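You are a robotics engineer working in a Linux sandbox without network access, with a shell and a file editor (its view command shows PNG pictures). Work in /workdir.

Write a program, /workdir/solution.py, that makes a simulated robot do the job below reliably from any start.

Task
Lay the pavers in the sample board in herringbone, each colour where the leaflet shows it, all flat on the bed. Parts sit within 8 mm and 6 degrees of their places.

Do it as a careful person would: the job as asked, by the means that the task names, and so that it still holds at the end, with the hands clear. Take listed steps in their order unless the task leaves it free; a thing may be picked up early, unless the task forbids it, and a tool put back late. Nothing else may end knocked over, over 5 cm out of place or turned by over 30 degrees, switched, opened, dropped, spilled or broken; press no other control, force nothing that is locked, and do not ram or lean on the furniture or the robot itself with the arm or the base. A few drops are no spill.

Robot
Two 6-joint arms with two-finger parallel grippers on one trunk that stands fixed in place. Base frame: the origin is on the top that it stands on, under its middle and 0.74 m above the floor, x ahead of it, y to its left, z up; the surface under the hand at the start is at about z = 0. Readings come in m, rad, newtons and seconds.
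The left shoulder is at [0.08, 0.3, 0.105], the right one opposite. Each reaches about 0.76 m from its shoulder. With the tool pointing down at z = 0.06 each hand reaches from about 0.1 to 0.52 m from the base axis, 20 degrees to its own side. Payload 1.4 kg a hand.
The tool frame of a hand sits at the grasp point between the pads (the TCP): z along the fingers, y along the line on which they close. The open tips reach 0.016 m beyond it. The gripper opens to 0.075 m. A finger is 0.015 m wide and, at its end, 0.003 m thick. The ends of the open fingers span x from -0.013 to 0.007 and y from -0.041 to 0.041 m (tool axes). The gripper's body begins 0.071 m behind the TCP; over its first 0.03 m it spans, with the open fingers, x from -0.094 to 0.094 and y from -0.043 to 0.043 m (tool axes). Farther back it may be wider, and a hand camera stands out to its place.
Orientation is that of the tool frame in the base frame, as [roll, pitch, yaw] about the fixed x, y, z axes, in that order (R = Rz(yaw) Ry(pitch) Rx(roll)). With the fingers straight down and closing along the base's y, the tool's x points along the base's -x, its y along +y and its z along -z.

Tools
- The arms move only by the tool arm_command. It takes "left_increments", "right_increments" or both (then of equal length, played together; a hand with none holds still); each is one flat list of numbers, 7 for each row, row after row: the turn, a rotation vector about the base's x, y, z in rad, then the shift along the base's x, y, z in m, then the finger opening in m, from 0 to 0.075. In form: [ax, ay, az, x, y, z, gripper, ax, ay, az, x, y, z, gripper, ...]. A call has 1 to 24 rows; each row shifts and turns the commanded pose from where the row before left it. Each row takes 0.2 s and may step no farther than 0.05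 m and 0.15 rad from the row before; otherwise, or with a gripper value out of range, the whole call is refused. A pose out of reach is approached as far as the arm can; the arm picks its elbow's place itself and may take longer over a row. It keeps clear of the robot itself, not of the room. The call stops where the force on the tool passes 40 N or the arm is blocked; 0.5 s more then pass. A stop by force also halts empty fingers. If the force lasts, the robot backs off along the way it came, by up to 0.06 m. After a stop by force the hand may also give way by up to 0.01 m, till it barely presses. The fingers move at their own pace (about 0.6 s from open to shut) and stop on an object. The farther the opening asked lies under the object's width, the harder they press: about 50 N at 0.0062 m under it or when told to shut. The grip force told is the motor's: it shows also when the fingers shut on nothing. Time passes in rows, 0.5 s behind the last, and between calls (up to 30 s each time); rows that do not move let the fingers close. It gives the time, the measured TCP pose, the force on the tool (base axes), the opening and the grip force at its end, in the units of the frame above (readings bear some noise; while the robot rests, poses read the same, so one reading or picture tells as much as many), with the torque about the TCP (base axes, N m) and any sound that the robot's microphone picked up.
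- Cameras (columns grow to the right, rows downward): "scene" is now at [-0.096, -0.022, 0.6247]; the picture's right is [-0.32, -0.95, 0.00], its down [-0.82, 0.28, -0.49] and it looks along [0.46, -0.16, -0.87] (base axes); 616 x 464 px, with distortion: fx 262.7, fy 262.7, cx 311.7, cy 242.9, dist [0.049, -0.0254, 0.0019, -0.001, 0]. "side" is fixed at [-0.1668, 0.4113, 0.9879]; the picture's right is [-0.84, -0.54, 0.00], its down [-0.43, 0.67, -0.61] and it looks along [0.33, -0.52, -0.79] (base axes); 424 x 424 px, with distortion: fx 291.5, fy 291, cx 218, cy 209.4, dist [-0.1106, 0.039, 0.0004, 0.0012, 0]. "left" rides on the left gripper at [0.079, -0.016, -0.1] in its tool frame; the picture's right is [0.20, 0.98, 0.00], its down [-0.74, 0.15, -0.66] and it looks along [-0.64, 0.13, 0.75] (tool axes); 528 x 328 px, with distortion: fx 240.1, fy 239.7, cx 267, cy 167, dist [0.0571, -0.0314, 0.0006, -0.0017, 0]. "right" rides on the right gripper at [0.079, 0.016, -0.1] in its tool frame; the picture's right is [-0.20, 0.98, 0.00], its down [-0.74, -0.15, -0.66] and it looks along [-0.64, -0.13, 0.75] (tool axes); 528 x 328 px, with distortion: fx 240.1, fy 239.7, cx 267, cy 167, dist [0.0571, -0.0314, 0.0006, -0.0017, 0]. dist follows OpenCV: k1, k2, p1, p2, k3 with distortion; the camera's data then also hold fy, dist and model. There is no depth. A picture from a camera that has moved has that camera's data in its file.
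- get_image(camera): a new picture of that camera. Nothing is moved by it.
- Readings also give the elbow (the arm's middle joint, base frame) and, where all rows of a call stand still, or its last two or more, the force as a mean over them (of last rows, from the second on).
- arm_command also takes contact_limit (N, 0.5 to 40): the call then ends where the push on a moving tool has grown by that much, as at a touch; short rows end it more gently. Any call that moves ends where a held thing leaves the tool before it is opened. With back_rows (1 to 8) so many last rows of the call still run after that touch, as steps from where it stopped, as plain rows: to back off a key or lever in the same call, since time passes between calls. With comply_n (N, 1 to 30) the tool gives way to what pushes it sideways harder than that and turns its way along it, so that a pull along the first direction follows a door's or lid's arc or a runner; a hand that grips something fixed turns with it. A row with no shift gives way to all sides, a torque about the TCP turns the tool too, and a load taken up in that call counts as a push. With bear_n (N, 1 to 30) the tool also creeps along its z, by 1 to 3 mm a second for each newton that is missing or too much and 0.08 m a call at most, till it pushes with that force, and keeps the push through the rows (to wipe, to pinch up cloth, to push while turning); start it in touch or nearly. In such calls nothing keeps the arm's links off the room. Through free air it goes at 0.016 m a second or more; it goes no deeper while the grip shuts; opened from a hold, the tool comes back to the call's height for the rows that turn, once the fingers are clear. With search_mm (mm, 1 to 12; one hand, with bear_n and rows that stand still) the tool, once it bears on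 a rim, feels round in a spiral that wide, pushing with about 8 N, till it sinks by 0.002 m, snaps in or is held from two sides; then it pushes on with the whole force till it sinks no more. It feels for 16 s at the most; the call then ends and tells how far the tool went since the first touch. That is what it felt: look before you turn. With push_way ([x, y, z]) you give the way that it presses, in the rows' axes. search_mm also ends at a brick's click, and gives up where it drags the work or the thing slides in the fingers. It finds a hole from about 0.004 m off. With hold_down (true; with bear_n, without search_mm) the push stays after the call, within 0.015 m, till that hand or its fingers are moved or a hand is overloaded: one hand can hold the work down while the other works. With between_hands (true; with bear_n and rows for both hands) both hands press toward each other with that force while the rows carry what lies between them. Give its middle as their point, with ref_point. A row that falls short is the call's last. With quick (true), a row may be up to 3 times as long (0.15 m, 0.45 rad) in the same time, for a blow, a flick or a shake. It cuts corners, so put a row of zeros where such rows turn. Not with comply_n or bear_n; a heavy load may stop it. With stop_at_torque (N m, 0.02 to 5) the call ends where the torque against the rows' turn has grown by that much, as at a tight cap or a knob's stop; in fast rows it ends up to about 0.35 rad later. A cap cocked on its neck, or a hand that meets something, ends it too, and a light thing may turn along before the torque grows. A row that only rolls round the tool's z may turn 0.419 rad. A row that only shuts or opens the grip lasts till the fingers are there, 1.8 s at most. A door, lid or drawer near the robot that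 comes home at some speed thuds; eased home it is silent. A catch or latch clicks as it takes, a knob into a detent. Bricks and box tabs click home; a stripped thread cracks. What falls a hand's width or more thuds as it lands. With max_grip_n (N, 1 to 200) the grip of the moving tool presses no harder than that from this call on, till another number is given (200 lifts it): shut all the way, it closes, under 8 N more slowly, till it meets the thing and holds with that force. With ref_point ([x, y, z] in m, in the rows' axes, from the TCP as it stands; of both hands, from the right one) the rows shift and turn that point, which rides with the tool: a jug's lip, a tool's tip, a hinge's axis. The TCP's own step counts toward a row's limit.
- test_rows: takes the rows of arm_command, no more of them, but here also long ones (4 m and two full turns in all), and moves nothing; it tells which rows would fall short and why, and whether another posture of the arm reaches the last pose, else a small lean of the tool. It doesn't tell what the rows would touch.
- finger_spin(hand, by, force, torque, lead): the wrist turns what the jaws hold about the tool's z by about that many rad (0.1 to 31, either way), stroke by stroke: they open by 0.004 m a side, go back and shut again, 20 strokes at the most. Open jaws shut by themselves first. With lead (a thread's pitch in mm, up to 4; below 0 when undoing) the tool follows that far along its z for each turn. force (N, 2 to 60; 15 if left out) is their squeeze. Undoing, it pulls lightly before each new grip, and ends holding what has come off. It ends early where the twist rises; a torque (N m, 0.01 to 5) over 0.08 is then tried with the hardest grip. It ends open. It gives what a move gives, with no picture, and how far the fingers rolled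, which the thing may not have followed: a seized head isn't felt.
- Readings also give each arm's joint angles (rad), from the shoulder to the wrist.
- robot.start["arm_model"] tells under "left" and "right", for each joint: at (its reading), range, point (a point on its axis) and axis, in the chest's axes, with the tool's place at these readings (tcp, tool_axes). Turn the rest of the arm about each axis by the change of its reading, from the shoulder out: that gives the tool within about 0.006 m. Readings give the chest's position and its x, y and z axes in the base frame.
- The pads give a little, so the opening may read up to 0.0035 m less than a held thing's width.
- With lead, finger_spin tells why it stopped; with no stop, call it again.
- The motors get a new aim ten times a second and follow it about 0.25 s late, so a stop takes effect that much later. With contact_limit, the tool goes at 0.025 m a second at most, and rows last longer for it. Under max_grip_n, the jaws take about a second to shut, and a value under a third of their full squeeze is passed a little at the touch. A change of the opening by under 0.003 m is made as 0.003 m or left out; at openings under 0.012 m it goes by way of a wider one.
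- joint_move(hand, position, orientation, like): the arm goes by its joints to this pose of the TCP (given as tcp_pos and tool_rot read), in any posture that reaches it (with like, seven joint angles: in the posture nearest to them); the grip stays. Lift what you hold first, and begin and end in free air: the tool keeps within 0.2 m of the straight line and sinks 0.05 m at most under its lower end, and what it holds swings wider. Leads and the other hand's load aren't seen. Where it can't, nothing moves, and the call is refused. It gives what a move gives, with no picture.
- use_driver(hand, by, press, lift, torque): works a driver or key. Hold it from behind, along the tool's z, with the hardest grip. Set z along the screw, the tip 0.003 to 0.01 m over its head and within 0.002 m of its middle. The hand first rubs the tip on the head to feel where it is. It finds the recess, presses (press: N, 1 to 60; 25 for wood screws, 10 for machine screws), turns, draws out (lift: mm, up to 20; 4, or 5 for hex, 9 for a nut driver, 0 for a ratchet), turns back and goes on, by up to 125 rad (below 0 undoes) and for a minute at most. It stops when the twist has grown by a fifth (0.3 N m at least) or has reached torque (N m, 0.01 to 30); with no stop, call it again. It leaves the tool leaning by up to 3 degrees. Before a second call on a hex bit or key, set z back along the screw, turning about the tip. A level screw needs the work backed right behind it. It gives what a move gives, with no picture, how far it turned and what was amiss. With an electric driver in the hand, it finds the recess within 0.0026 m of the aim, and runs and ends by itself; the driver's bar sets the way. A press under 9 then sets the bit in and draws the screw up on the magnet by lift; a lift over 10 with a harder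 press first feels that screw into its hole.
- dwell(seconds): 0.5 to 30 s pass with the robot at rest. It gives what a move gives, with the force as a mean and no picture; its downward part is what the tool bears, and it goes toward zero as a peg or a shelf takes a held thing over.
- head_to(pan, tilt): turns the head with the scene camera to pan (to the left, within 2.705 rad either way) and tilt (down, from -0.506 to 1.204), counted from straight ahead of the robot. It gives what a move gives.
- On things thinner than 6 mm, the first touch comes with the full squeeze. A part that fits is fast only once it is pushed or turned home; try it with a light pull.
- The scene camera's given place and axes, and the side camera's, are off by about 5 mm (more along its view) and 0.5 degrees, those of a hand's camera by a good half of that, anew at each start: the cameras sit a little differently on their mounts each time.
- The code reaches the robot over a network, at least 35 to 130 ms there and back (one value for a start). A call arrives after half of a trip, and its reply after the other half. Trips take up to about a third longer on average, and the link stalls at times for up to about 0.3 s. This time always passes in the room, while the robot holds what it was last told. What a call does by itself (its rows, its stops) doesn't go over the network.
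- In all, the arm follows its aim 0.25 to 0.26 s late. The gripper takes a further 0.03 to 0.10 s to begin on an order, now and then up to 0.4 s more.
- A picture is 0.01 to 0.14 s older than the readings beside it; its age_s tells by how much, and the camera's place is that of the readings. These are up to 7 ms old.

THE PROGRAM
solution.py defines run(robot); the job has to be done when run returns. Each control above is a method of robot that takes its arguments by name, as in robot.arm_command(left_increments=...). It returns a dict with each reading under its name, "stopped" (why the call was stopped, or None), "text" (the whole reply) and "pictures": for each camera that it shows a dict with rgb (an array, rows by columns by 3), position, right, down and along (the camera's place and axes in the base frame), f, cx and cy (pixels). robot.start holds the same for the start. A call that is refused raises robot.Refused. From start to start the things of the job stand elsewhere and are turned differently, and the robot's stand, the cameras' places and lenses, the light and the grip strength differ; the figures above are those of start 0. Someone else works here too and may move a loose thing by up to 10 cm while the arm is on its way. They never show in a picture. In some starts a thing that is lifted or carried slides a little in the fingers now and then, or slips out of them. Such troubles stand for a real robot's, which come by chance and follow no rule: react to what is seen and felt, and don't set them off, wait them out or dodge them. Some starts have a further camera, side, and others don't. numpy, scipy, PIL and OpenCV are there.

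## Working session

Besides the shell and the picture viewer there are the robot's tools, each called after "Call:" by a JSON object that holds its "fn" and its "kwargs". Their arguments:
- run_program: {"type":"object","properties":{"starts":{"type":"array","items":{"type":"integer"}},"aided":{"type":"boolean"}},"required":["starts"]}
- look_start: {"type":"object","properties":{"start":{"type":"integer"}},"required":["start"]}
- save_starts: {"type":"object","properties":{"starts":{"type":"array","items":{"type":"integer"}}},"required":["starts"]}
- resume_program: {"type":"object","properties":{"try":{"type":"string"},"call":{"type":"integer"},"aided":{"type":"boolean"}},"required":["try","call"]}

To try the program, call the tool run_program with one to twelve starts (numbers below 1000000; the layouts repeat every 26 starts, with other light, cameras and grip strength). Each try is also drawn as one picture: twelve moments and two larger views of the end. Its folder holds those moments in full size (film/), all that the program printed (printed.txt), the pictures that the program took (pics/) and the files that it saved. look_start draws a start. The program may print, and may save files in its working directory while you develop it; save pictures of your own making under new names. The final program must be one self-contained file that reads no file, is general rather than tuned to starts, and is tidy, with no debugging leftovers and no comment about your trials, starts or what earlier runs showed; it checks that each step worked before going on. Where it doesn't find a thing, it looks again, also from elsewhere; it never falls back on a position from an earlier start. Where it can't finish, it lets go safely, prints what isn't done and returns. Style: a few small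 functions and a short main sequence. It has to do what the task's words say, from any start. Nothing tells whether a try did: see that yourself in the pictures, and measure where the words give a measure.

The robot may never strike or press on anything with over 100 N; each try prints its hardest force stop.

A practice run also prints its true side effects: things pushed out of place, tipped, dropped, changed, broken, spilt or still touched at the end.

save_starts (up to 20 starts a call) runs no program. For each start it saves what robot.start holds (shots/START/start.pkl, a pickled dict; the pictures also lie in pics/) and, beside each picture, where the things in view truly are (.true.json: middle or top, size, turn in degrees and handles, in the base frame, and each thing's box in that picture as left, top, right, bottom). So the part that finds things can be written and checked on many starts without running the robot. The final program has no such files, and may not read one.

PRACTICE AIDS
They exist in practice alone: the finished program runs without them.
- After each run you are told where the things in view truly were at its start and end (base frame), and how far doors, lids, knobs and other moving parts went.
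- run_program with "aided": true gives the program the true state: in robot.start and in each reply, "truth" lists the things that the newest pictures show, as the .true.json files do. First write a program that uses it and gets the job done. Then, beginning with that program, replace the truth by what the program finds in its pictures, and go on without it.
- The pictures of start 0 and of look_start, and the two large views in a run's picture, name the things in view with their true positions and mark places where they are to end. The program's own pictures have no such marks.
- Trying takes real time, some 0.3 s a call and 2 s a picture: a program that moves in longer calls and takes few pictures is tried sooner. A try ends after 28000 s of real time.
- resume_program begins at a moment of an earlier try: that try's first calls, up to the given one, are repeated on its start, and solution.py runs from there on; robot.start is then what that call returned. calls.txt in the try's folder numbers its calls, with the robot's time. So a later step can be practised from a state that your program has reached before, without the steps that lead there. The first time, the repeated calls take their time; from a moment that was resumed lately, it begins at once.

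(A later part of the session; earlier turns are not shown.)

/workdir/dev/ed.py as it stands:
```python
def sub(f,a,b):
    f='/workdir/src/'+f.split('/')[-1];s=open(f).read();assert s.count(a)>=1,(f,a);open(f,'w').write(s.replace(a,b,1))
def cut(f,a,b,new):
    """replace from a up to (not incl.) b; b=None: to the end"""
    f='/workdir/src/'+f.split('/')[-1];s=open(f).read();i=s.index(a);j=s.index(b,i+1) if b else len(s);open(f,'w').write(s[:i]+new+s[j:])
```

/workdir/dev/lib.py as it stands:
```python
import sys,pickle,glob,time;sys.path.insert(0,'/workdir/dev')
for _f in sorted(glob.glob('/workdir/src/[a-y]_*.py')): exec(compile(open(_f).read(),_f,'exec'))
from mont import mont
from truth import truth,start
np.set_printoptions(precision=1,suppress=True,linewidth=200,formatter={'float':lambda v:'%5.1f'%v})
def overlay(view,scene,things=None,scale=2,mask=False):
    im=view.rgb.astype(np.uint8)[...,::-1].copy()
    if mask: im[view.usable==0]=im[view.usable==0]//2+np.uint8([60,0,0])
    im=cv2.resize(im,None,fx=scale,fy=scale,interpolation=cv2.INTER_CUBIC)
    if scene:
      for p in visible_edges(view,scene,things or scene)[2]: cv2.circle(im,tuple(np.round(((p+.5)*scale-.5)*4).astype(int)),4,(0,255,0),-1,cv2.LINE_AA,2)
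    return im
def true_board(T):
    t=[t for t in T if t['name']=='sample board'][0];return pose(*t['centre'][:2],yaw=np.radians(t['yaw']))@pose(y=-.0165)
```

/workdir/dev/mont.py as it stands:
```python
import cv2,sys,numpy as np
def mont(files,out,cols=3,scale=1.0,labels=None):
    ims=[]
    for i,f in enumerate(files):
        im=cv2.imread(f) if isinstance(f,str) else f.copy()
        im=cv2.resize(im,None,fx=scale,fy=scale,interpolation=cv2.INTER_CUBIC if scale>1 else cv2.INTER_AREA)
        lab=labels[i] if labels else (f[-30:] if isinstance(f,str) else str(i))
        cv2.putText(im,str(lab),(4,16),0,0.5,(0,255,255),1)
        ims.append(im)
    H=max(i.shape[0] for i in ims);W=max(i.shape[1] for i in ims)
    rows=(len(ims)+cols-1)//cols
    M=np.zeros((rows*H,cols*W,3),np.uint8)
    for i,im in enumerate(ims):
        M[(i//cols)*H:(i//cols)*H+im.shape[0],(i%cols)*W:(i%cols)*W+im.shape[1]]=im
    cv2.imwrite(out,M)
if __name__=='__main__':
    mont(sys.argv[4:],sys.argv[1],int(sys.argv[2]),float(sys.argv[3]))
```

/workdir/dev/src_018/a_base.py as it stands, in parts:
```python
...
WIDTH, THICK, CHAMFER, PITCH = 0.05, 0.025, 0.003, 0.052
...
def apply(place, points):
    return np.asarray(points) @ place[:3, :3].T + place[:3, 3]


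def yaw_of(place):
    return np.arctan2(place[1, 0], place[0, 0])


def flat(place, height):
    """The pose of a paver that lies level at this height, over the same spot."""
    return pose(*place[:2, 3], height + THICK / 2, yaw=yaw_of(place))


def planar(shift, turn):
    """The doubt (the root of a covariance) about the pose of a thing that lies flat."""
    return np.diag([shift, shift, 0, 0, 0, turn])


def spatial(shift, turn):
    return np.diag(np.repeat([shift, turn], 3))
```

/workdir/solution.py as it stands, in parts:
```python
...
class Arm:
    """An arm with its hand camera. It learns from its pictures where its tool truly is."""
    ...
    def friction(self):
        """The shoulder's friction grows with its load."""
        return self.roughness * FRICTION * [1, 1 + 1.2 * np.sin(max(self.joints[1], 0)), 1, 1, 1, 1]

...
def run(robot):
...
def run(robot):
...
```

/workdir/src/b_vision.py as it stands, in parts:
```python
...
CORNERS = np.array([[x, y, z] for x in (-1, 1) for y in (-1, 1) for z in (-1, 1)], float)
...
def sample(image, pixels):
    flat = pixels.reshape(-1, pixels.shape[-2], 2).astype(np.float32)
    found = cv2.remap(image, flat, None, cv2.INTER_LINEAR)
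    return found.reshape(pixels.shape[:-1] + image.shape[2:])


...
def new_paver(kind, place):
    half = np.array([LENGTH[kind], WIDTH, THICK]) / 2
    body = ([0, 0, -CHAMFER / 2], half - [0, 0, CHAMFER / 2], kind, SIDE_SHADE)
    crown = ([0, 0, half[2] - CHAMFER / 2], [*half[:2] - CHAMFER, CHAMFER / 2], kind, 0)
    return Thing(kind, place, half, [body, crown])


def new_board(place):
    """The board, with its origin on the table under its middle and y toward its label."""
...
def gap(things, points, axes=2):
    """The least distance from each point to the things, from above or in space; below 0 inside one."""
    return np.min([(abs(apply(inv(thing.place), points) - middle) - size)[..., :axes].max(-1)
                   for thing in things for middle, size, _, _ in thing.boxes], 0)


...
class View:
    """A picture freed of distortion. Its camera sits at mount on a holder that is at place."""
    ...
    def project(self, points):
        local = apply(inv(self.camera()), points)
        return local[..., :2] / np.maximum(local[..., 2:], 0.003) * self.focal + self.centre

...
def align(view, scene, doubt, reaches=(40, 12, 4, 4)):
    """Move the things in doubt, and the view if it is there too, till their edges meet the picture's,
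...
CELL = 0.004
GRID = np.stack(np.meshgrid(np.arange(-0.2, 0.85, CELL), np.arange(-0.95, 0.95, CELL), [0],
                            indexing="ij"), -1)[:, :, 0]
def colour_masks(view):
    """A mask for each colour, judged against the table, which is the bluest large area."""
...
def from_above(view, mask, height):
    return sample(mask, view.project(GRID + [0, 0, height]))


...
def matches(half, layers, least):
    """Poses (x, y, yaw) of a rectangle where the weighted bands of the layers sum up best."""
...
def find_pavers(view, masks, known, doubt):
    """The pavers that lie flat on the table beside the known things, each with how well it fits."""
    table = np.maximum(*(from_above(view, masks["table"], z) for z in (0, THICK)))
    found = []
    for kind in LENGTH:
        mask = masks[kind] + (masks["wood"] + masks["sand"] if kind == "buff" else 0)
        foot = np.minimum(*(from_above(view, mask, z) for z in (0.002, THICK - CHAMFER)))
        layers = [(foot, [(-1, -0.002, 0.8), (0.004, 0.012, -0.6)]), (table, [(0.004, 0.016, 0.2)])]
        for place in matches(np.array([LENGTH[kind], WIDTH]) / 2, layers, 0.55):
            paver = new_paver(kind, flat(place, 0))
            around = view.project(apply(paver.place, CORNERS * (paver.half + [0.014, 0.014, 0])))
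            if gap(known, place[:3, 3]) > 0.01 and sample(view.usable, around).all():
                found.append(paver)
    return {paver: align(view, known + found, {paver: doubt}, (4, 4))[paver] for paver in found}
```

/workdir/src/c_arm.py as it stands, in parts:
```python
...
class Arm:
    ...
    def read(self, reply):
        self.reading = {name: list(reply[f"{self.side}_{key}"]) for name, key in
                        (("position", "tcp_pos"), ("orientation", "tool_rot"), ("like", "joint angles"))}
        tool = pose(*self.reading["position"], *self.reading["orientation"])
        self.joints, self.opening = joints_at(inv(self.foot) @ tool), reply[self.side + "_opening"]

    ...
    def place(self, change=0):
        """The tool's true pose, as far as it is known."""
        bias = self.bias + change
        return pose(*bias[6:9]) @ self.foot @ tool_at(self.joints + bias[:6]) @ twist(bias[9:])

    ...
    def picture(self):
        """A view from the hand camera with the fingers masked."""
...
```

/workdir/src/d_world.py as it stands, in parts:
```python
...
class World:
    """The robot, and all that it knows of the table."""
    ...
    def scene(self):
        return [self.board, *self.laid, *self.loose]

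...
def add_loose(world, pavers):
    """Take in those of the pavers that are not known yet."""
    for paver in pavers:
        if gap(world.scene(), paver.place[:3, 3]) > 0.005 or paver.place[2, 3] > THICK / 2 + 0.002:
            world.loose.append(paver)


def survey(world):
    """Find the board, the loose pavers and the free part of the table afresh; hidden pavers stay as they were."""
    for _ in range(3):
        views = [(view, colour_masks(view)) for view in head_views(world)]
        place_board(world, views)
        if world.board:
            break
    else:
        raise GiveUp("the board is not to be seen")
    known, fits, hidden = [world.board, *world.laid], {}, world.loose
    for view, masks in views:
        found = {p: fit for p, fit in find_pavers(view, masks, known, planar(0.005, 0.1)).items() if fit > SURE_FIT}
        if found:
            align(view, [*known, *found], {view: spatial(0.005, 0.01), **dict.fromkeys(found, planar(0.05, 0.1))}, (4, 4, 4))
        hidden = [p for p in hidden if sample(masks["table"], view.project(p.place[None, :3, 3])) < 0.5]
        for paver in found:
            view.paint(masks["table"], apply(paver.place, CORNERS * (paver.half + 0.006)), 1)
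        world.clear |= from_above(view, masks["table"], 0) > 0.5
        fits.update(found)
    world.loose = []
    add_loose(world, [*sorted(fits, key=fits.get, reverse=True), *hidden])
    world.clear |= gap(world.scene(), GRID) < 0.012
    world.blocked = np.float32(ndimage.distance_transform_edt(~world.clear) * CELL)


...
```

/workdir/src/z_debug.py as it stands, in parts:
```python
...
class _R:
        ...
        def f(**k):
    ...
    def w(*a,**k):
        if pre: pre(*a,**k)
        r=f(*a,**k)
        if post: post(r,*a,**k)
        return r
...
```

View /tmp/a.png

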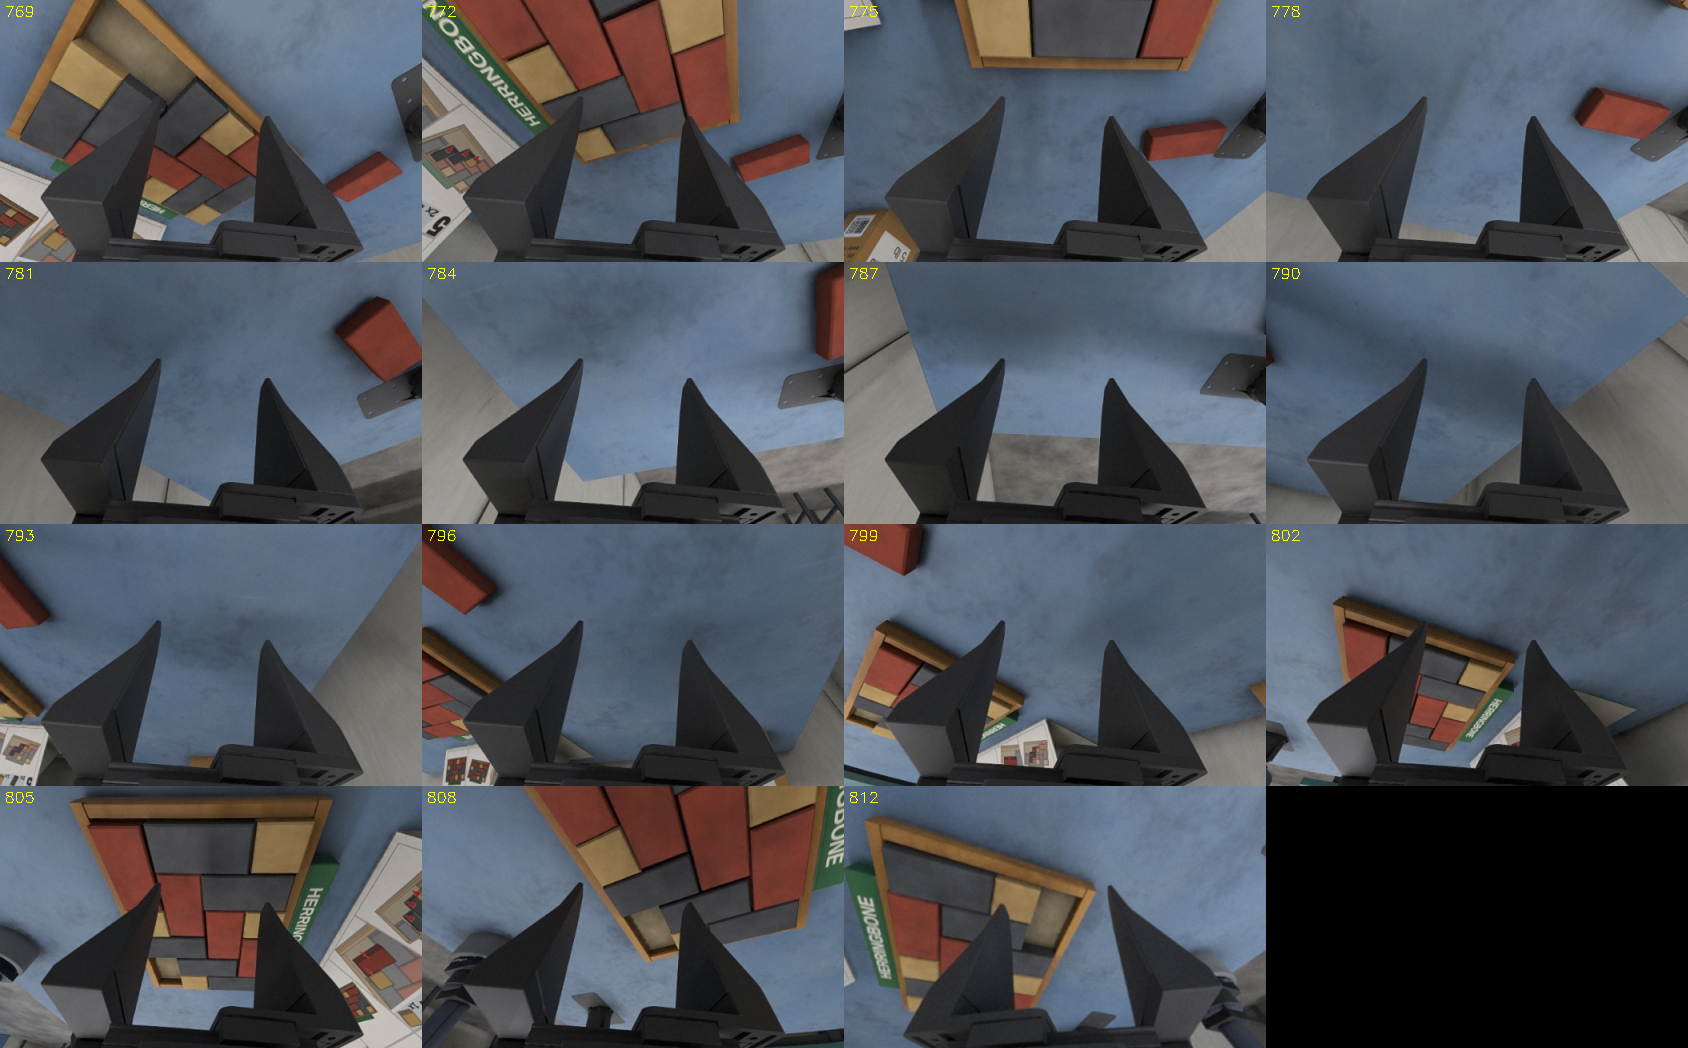

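```bash
cd /workdir; cp -r src dev/src_021; cat > /tmp/d.py <<'E'
exec(open('dev/lib.py').read())
L=pickle.load(open('runs/021_start17/log.pkl','rb'));A=pickle.load(open('runs/021_start17/align.pkl','rb'))
class R: pass
r=R();r.start=L[0][2];w=World(r);arm=w.arms[0];ims=[]
a=[a for a in A if a['n']<=742][-1];board=new_board(a['scene'][0][3])
for i in (769,772,775,778,781):
    arm.read(L[i-1][2]);r.get_image=lambda camera:L[i][2];v=arm.picture();m=colour_masks(v)
    table = np.maximum(*(from_above(v, m["table"], z) for z in (0, THICK)))
    foot = np.minimum(*(from_above(v, m['red'], z) for z in (0.002, THICK - CHAMFER)))
    layers = [(foot, [(-1, -0.002, 0.8), (0.004, 0.012, -0.6)]), (table, [(0.004, 0.016, 0.2)])]
    for th in (.55,.4):
      for P in matches(np.array([.051,.025]),layers,th):
        p=new_paver('red',flat(P,0))
        if gap([board],P[:3,3])<.01: continue
        ok=[sample(v.usable,v.project(apply(p.place,CORNERS*(p.half+[e,e,0])))).all() for e in (0,.014)]
        print(i,th,P[:2,3]*1e3,np.degrees(yaw_of(P)),ok,align(v,[board,p],{p:planar(0.005, 0.1) + spatial(0.004, 0.03)},(4,4))[p])
for i in (761,764):
    v=View(L[i][2]['pictures']['scene']);f=find_pavers(v,colour_masks(v),[board],planar(.005,.1));print([(p.kind,p.place[:2,3]*1e3,f[p]) for p in f])
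E
python /tmp/d.py
```

```text
769 0.55 [208.0 354.0] 14.999999999999998 [np.False_, np.False_] 0.8138427369501007
769 0.4 [208.0 354.0] 14.999999999999998 [np.False_, np.False_] 0.8138427369501007
769 0.4 [168.0 346.0] 7.499999999999999 [np.False_, np.False_] 0.502885022811656
769 0.4 [248.0 366.0] 14.999999999999998 [np.False_, np.False_] 0.6003395407988592
772 0.55 [200.0 366.0] 14.999999999999998 [np.False_, np.False_] 0.8893991394949167
772 0.4 [200.0 366.0] 14.999999999999998 [np.False_, np.False_] 0.8893991394949167
772 0.4 [160.0 358.0] 7.499999999999999 [np.False_, np.False_] 0.4986556974834505
775 0.55 [192.0 374.0] 7.499999999999999 [np.False_, np.False_] 0.849395306557645
775 0.4 [192.0 374.0] 7.499999999999999 [np.False_, np.False_] 0.849395306557645
775 0.4 [152.0 370.0] 0.0 [np.True_, np.False_] 0.34169845315780367
775 0.4 [232.0 378.0] 7.499999999999999 [np.False_, np.False_] 0.5455721665286462
778 0.55 [180.0 378.0] 7.499999999999999 [np.True_, np.False_] 0.8717704354797181
778 0.4 [180.0 378.0] 7.499999999999999 [np.True_, np.False_] 0.8717704354797181
778 0.4 [220.0 382.0] 7.499999999999999 [np.True_, np.False_] 0.40939117966689914
778 0.4 [140.0 374.0] 0.0 [np.False_, np.False_] 0.38099452717385784
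781 0.55 [168.0 378.0] 7.499999999999999 [np.False_, np.False_] 0.7340995766951182
781 0.4 [168.0 378.0] 7.499999999999999 [np.False_, np.False_] 0.7340995766951182
781 0.4 [208.0 386.0] 14.999999999999998 [np.True_, np.False_] 0.2605432440327726
781 0.4 [128.0 374.0] 0.0 [np.False_, np.False_] 0.16029139031837172
[('red', array([202.1, 375.4]), np.float64(0.45499176164926974)), ('dark', array([ 58.7, 262.4]), np.float64(0.35743106675947356)), ('dark', array([  9.2,  29.0]), np.float64(0.3388436191409774)), ('dark', array([847.1, 335.3]), np.float64(0.2295891521194072)), ('dark', array([-25.0,   1.5]), np.float64(0.27504255248267856)), ('buff', array([707.1, 623.2]), np.float64(0.3859130993418494))]
[('red', array([196.2, 373.4]), np.float64(0.533918378017488)), ('dark', array([ 66.6, 262.1]), np.float64(0.3032507354027449)), ('dark', array([ 24.8,  21.1]), np.float64(0.3216248630968988)), ('buff', array([716.4, 625.9]), np.float64(0.36747906937515923))]
```

```bash
cd /workdir; cat > /tmp/e.py <<'E'
exec(open('dev/ed.py').read())
sub('b_vision.py','''            around = view.project(apply(paver.place, CORNERS * (paver.half + [0.014, 0.014, 0])))
            if gap(known, place[:3, 3]) > 0.01 and sample(view.usable, around).all():
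''','''            beside = view.project(apply(paver.place, CORNERS * (paver.half + [-0.02, 0.014, 0])))
            if gap(known, place[:3, 3]) > 0.01 and sample(view.usable, beside).all():
''')
sub('d_world.py','''            world.loose.append(paver)

''','''            world.loose.append(paver)
    world.clear |= gap(world.scene(), GRID) < 0.012
    world.blocked = np.float32(ndimage.distance_transform_edt(~world.clear) * CELL)

''')
sub('d_world.py','''*hidden])
    world.clear |= gap(world.scene(), GRID) < 0.012
    world.blocked = np.float32(ndimage.distance_transform_edt(~world.clear) * CELL)
''','''*hidden])
''')
E
python /tmp/e.py; t(){ awk -v a=$2 -v b=$3 '$1>=a&&$1<=b' runs/021_start$1/trace.txt | grep -v -e 'test' | cut -c1-150; }; t 0 345 363; t 1 441 456; t 1 718 733; t 6 68 84; t 11 112 127
```

```text
 345  424.1 pick left dark(0.501,0.215,0.013,-18) lean -0.15 q [-11.1  43.4  65.4  62.6  -1.0  -6.7]
 350  433.1   align cam [  5.0  -3.9  -0.2  -0.6  -0.1  -0.1] 0.79 sd [  8.0   8.8   1.5   1.0   0.5   2.0]
 351  435.1   go True tip [507.2 214.9  40.4] err [  2.6  -1.0   5.1] F [-2.4, -0.3, 0.1]
 352  435.1   align cam [ -3.2   2.6   1.5  -0.5  -0.0  -0.0] 0.70 sd [  1.0   1.1   0.4   0.7   0.3   1.0]
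 353  436.4   go True tip [503.0 216.3  35.2] err [ -1.6   0.3  -0.2] F [-4.6, 0.1, 0.0]
 354  436.4   align cam [ -0.3   0.1  -0.2  -0.1  -0.0  -0.0] 0.73 sd [  0.8   0.8   0.4   0.6   0.3   0.8]
 356  439.1   go True tip [505.2 215.9  17.5] err [  0.9   0.0   2.1] F [-0.5, 0.1, 1.8]
 357  439.1   align cam [  0.0  -0.3  -0.7  -0.1   0.1   0.0] 0.76 sd [  0.8   0.8   0.3   0.5   0.2   0.6]
 358  440.4   go True tip [504.5 215.9  14.2] err [ -0.0  -0.1  -1.1] F [0.8, -0.1, 1.2]
 359  440.4   align cam [ -0.2  -0.1  -0.2  -0.1   0.1  -0.0] 0.77 sd [  0.7   0.7   0.3   0.4   0.2   0.6]
 360  441.9   go True tip [504.9 215.8  14.1] err [  0.6  -0.4  -1.2] F [-0.3, 0.3, 1.2]
 361  441.9   align cam [ -0.0  -0.1   0.1  -0.1  -0.0  -0.1] 0.75 sd [  0.6   0.6   0.2   0.4   0.2   0.5]
 362  443.2   go True tip [503.6 215.7  10.8] err [ -0.6  -0.6  -4.5] F [0.8, -0.7, 1.1]
 363  443.2   align cam [  0.1   0.0   0.2  -0.1   0.0   0.0] 0.75 sd [  0.6   0.6   0.2   0.3   0.2   0.5]
 363  443.2 !! pick failed
 441  590.8 pick right red(0.496,-0.021,0.013,-84) lean 0.15 q [ 26.0  49.8  57.0  67.6   7.7 -111.6]
 445  599.1   align cam [ -0.4   0.6  -0.1  -0.5  -1.9  -0.1] 0.89 sd [  4.6   4.3   0.7   0.7   0.4   0.9]
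 447  602.0   go True tip [498.8 -20.7  41.6] err [  4.6   2.2   7.0] F [0.9, 1.4, 1.1]
 448  602.0   align cam [ -1.1  -0.8   2.9   0.5   0.8  -0.0] 0.88 sd [  1.0   1.0   0.4   0.6   0.3   0.7]
 449  604.0   go True tip [493.7 -22.7   7.5] err [ -0.6   0.3  -7.2] F [0.0, 0.9, 1.1]
 450  604.0   align cam [ -0.1   0.7  -1.2  -0.1   0.3  -0.0] 0.91 sd [  0.8   0.8   0.3   0.5   0.2   0.6]
 451  605.6   go True tip [491.8 -23.9  11.9] err [ -2.2  -0.9  -2.7] F [-2.1, -1.3, -0.9]
 452  605.6   align cam [  0.2   0.4  -0.7  -0.1   0.1  -0.0] 0.90 sd [  0.7   0.7   0.2   0.4   0.2   0.5]
 453  607.0   go True tip [496.9 -21.6  22.2] err [  3.2   1.4   7.6] F [0.0, -0.5, 0.8]
 454  607.0   align cam [ -0.1  -0.3   0.4   0.1   0.1  -0.0] 0.91 sd [  0.6   0.6   0.3   0.4   0.2   0.5]
 455  608.4   go True tip [496.6 -21.7  21.3] err [  2.5   1.2   6.7] F [0.2, 0.0, 0.1]
 456  608.4   align cam [  0.0  -0.0  -0.3  -0.0   0.0   0.0] 0.91 sd [  0.6   0.6   0.2   0.3   0.2   0.5]
 456  608.4 !! pick failed
 718  983.5 pick left buff(0.517,0.255,0.013,7) lean -0.15 q [ -6.6  48.3  56.5  68.7   4.0  13.4]
 722  992.2   align cam [  1.2   0.5  -2.4  -0.3   0.1   0.1] 0.91 sd [  5.2   6.2   1.0   0.7   0.6   1.1]
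 724  995.5   go True tip [520.9 254.9  36.2] err [  1.6   0.6   0.9] F [1.0, 0.4, 1.1]
 725  995.5   align cam [ -0.3  -0.2   0.1  -0.2   0.1  -0.0] 0.91 sd [  1.0   1.0   0.5   0.6   0.4   0.8]
 726  997.3   go True tip [519.1 254.7  11.1] err [ -0.2   0.4  -4.2] F [1.4, -1.0, 0.8]
 727  997.3   align cam [  0.3   0.1  -0.1  -0.3  -0.1  -0.1] 0.90 sd [  0.8   0.8   0.3   0.5   0.3   0.7]
 728  998.7   go True tip [519.3 253.8  11.2] err [ -0.2  -0.5  -4.1] F [2.6, 0.3, -0.3]
 729  998.7   align cam [  0.1   0.2   0.2  -0.2  -0.0  -0.0] 0.90 sd [  0.7   0.7   0.3   0.4   0.3   0.6]
 730 1000.4   go True tip [518.0 253.6   9.8] err [ -1.6  -0.4  -5.5] F [4.0, -0.9, 1.0]
 731 1000.4   align cam [  0.5  -0.0   1.0  -0.1   0.1  -0.0] 0.89 sd [  0.6   0.6   0.3   0.4   0.2   0.5]
 732 1001.8   go True tip [516.1 255.0   6.9] err [ -4.2   0.8  -8.5] F [2.1, -0.8, 0.8]
 733 1001.8   align cam [ -0.3  -0.2  -0.3   0.0  -0.0   0.0] 0.88 sd [  0.6   0.6   0.3   0.3   0.2   0.5]
 733 1001.8 !! pick failed
  68   94.1 pick left dark(0.504,0.103,0.013,-22) lean -0.30 q [-25.0  43.9  65.1  52.9   0.7  -1.0]
  72  100.7   align cam [  0.5  -0.6   3.5  -0.0  -1.6   0.1] 0.76 sd [  4.0   4.9   1.5   0.8   0.4   0.9]
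  73  102.6   go True tip [510.8 100.5  41.5] err [  4.0  -1.9   4.9] F [-1.6, 0.7, 0.3]
  74  102.6   align cam [ -0.5   0.4  -1.1   0.2   0.1  -0.1] 0.70 sd [  0.9   1.1   0.5   0.6   0.3   0.7]
  75  103.9   go True tip [504.7 104.3  35.2] err [ -2.0   1.9  -1.4] F [-2.4, 1.5, -0.2]
  76  103.9   align cam [ -0.2   0.1  -0.2   0.3   0.2  -0.1] 0.70 sd [  0.7   0.8   0.4   0.5   0.2   0.6]
  77  105.6   go True tip [512.1  99.6  24.2] err [  5.5  -2.9   7.6] F [-0.8, -0.9, 1.5]
  78  105.6   align cam [ -0.2   0.6  -0.7   0.1   0.3  -0.1] 0.75 sd [  0.7   0.8   0.3   0.4   0.2   0.5]
  79  107.1   go True tip [505.7 103.2  12.1] err [ -0.8   1.1  -4.5] F [0.5, 0.3, 0.9]
  80  107.1   align cam [  0.0  -0.1   0.0   0.1   0.1  -0.0] 0.69 sd [  0.7   0.7   0.3   0.4   0.2   0.5]
  81  108.3   go True tip [506.5 102.0  12.7] err [ -0.0  -0.3  -3.9] F [-3.2, 0.3, -1.7]
  82  108.3   align cam [  0.1   0.1   0.1   0.0   0.1  -0.0] 0.70 sd [  0.6   0.6   0.3   0.3   0.2   0.5]
  83  109.6   go True tip [506.6 102.3  12.6] err [  0.0   0.2  -4.0] F [-2.7, 1.7, -0.6]
  84  109.6   align cam [  0.0   0.0   0.1   0.0   0.1   0.0] 0.70 sd [  0.6   0.6   0.3   0.3   0.2   0.4]
  84  109.6 !! pick failed
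 112  144.1 pick right dark(0.340,-0.645,0.013,-63) lean -0.15 q [-49.5  42.4  67.5  65.3  -2.0 -10.9]
 116  151.3   align cam [  0.5   0.5   1.7  -0.3   0.2   0.1] 0.87 sd [  4.6   5.4   0.9   0.7   0.4   0.9]
 118  154.2   go True tip [340.6 -648.5  39.4] err [  1.7  -1.7   4.0] F [0.7, -0.7, 1.1]
 119  154.2   align cam [  0.2   0.5  -0.5  -0.3  -0.0   0.1] 0.89 sd [  1.0   1.0   0.4   0.6   0.3   0.7]
 120  156.1   go True tip [337.6 -646.0  12.9] err [ -1.3   0.8  -2.4] F [-0.5, 1.5, 0.6]
 121  156.1   align cam [  0.5  -0.0  -0.0  -0.1  -0.0   0.0] 0.85 sd [  0.8   0.8   0.3   0.5   0.2   0.6]
 122  157.4   go True tip [337.9 -646.1  11.4] err [ -1.1   0.9  -3.9] F [-1.3, 1.8, 0.5]
 123  157.4   align cam [ -0.1  -0.2   0.1  -0.1  -0.0   0.0] 0.86 sd [  0.7   0.7   0.2   0.4   0.2   0.5]
 124  158.7   go True tip [338.7 -647.2  12.2] err [ -0.4  -0.4  -3.1] F [-0.4, -2.6, 0.1]
 125  158.7   align cam [  0.3  -0.0   0.7  -0.1   0.1   0.0] 0.85 sd [  0.6   0.6   0.2   0.3   0.1   0.5]
 126  160.0   go True tip [338.6 -647.0  11.7] err [ -0.7  -0.0  -3.6] F [1.0, -1.5, -0.2]
 127  160.0   align cam [  0.0  -0.0   0.2  -0.0   0.0   0.0] 0.87 sd [  0.5   0.6   0.2   0.3   0.1   0.5]
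 127  160.0 !! pick failed
```

```bash
cd /workdir; cat > dev/replay2.py <<'E'
"""replay2.py run lo hi: replays the run's own solution.py and prints joint-level detail of moves between calls lo..hi"""
import sys,pickle,os
run_,lo,hi=sys.argv[1],int(sys.argv[2]),int(sys.argv[3])
src=open(f'runs/{run_}/solution.py').read().split('# ================= development harness')[0];exec(src)
L=pickle.load(open(f'runs/{run_}/log.pkl','rb'))
class End(BaseException): pass
class Rb:
    class Refused(Exception): pass
    def __init__(s): s.start=L[0][2];s.i=0
    def __getattr__(s,n):
        def f(**k):
            s.i+=1
            if s.i>hi: raise End
            assert L[s.i][0]==n,(s.i,n,L[s.i][0])
            return L[s.i][2]
        return f
r=Rb();mv=Arm.move;f=lambda v:' '.join('%4.0f'%x for x in v*1e3)
def move(s,goal,pace=.035):
    j,c=s.joints,s.command;o=mv(s,goal,pace)
    if r.i>=lo: print(r.i,'want',f((goal-j)[1:4]),'| cmd',f((s.command-c)[1:4]),'| got',f((s.joints-j)[1:4]),'| lag',f((s.command-s.joints)[1:4]),'| sag',f(s.sag[1:4]),'| fr',f(s.friction()[1:4]),'|',s.heading[1:4])
    return o
Arm.move=move
try: run(r)
except End: pass
E
(python dev/replay2.py 021_start6 72 84; python dev/replay2.py 021_start11 116 127) > /tmp/1.txt 2>&1 & (python dev/replay2.py 021_start1 445 456; python dev/replay2.py 021_start1 722 733)  > /tmp/2.txt 2>&1; wait; cat /tmp/1.txt /tmp/2.txt
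```

```text
73 want   60    0  -10 | cmd   60    0  -10 | got   51   -0  -24 | lag   25   -9   -2 | sag   -3    6   12 | fr   28   15   14 | [ 1. -1. -1.]
75 want   11    0   14 | cmd   11    0   43 | got   10    7   19 | lag   26  -16   22 | sag   -2  -23    9 | fr   28    7   13 | [1. 1. 1.]
77 want    0   76  -86 | cmd    0   76 -112 | got    6   37  -71 | lag   20   22  -19 | sag   -8   15   -1 | fr   28    7   17 | [ 1.  1. -1.]
79 want    0   30   -9 | cmd    0   30   -9 | got    0   47  -20 | lag   19    6   -7 | sag   -8   -2   10 | fr   28    7   17 | [ 1.  1. -1.]
81 want    0   -6    0 | cmd    0  -21    0 | got   -1   -0   -4 | lag   20  -15   -3 | sag   -8   -6   10 | fr   28    9   17 | [ 1.  1. -1.]
83 want    0    0   -2 | cmd    0    0   -6 | got    1   -1    1 | lag   19  -14  -10 | sag   -8   -6    7 | fr   28    9   17 | [ 1.  1. -1.]
117 want    0   25  -19 | cmd    0   53  -19 | got   -4   35  -20 | lag   33  -21   10 | sag   12  -32   27 | fr   21   11   17 | [ 1.  1. -1.]
118 want    0   76  -66 | cmd    0   76  -66 | got   10   44  -45 | lag   23   11  -10 | sag    2    0    6 | fr   22   11   17 | [ 1.  1. -1.]
120 want    0   97  -92 | cmd    0   97  -92 | got   -1  109  -98 | lag   24    0   -4 | sag    3  -11   12 | fr   22   11   17 | [ 1.  1. -1.]
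122 want    0    0   -8 | cmd    0    0   -8 | got    3    1   -5 | lag   21   -1   -8 | sag    3  -11    9 | fr   22   11   17 | [ 1.  1. -1.]
124 want   -9    0   -2 | cmd  -50    0   -2 | got   -2   -0   -4 | lag  -26   -0   -6 | sag   -3  -11    9 | fr   24   11   17 | [ 1.  1. -1.]
126 want    0    0   -2 | cmd    0    0   -4 | got   -0   -0    0 | lag  -26   -0  -10 | sag   -3  -11    6 | fr   24   11   17 | [ 1.  1. -1.]
446 want    0   25  -21 | cmd    0   57  -48 | got    9   51  -31 | lag   20  -38   18 | sag   -6  -46   28 | fr   26    8   10 | [ 1.  1. -1.]
447 want    0   56  -59 | cmd    0   56  -59 | got    3   24  -46 | lag   17   -7    6 | sag   -6  -15   16 | fr   26    8   10 | [ 1.  1. -1.]
449 want    0   93  -81 | cmd    0   93  -81 | got    7  109  -93 | lag    9  -23   18 | sag  -17  -31   28 | fr   26    8   10 | [ 1.  1. -1.]
451 want    0  -24   26 | cmd    0  -40   46 | got   -3   -8   21 | lag   13  -55   43 | sag  -14  -42   31 | fr   26   13   11 | [ 1. -1.  1.]
453 want    0   -8    0 | cmd    0   -8    0 | got   -0  -36   16 | lag   13  -27   26 | sag  -13  -14   15 | fr   26   13   11 | [ 1. -1.  1.]
455 want   14    0    4 | cmd   14    0    4 | got    1    0   -1 | lag   26  -27   31 | sag   -0  -14   19 | fr   26   13   11 | [ 1. -1.  1.]
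723 want    0   25  -24 | cmd    0   39  -40 | got    0    9  -16 | lag    5   32  -27 | sag  -20   20  -17 | fr   26   12   11 | [ 1.  1. -1.]
724 want    0  127 -114 | cmd    0  127 -114 | got  -10  141 -127 | lag   15   18  -13 | sag   31    6   -3 | fr   16   12   11 | [-1.  1. -1.]
726 want  -19  117 -100 | cmd  -19  117 -100 | got   -4  107  -94 | lag    0   27  -19 | sag   16   15   -8 | fr   16   12   11 | [-1.  1. -1.]
728 want   -9    0    0 | cmd   -9    0    0 | got   -1    2   -4 | lag   -8   26  -15 | sag    8   15   -8 | fr   16   12   11 | [-1.  1. -1.]
730 want  -11    2    0 | cmd  -11    4    0 | got   -4   12   -7 | lag  -15   17   -9 | sag    1    5    2 | fr   16   12   11 | [-1.  1. -1.]
732 want  -15    0   -5 | cmd  -15    0   -5 | got    2    4    2 | lag  -31   13  -15 | sag  -15    5   -4 | fr   16   12   11 | [-1.  1. -1.]
```

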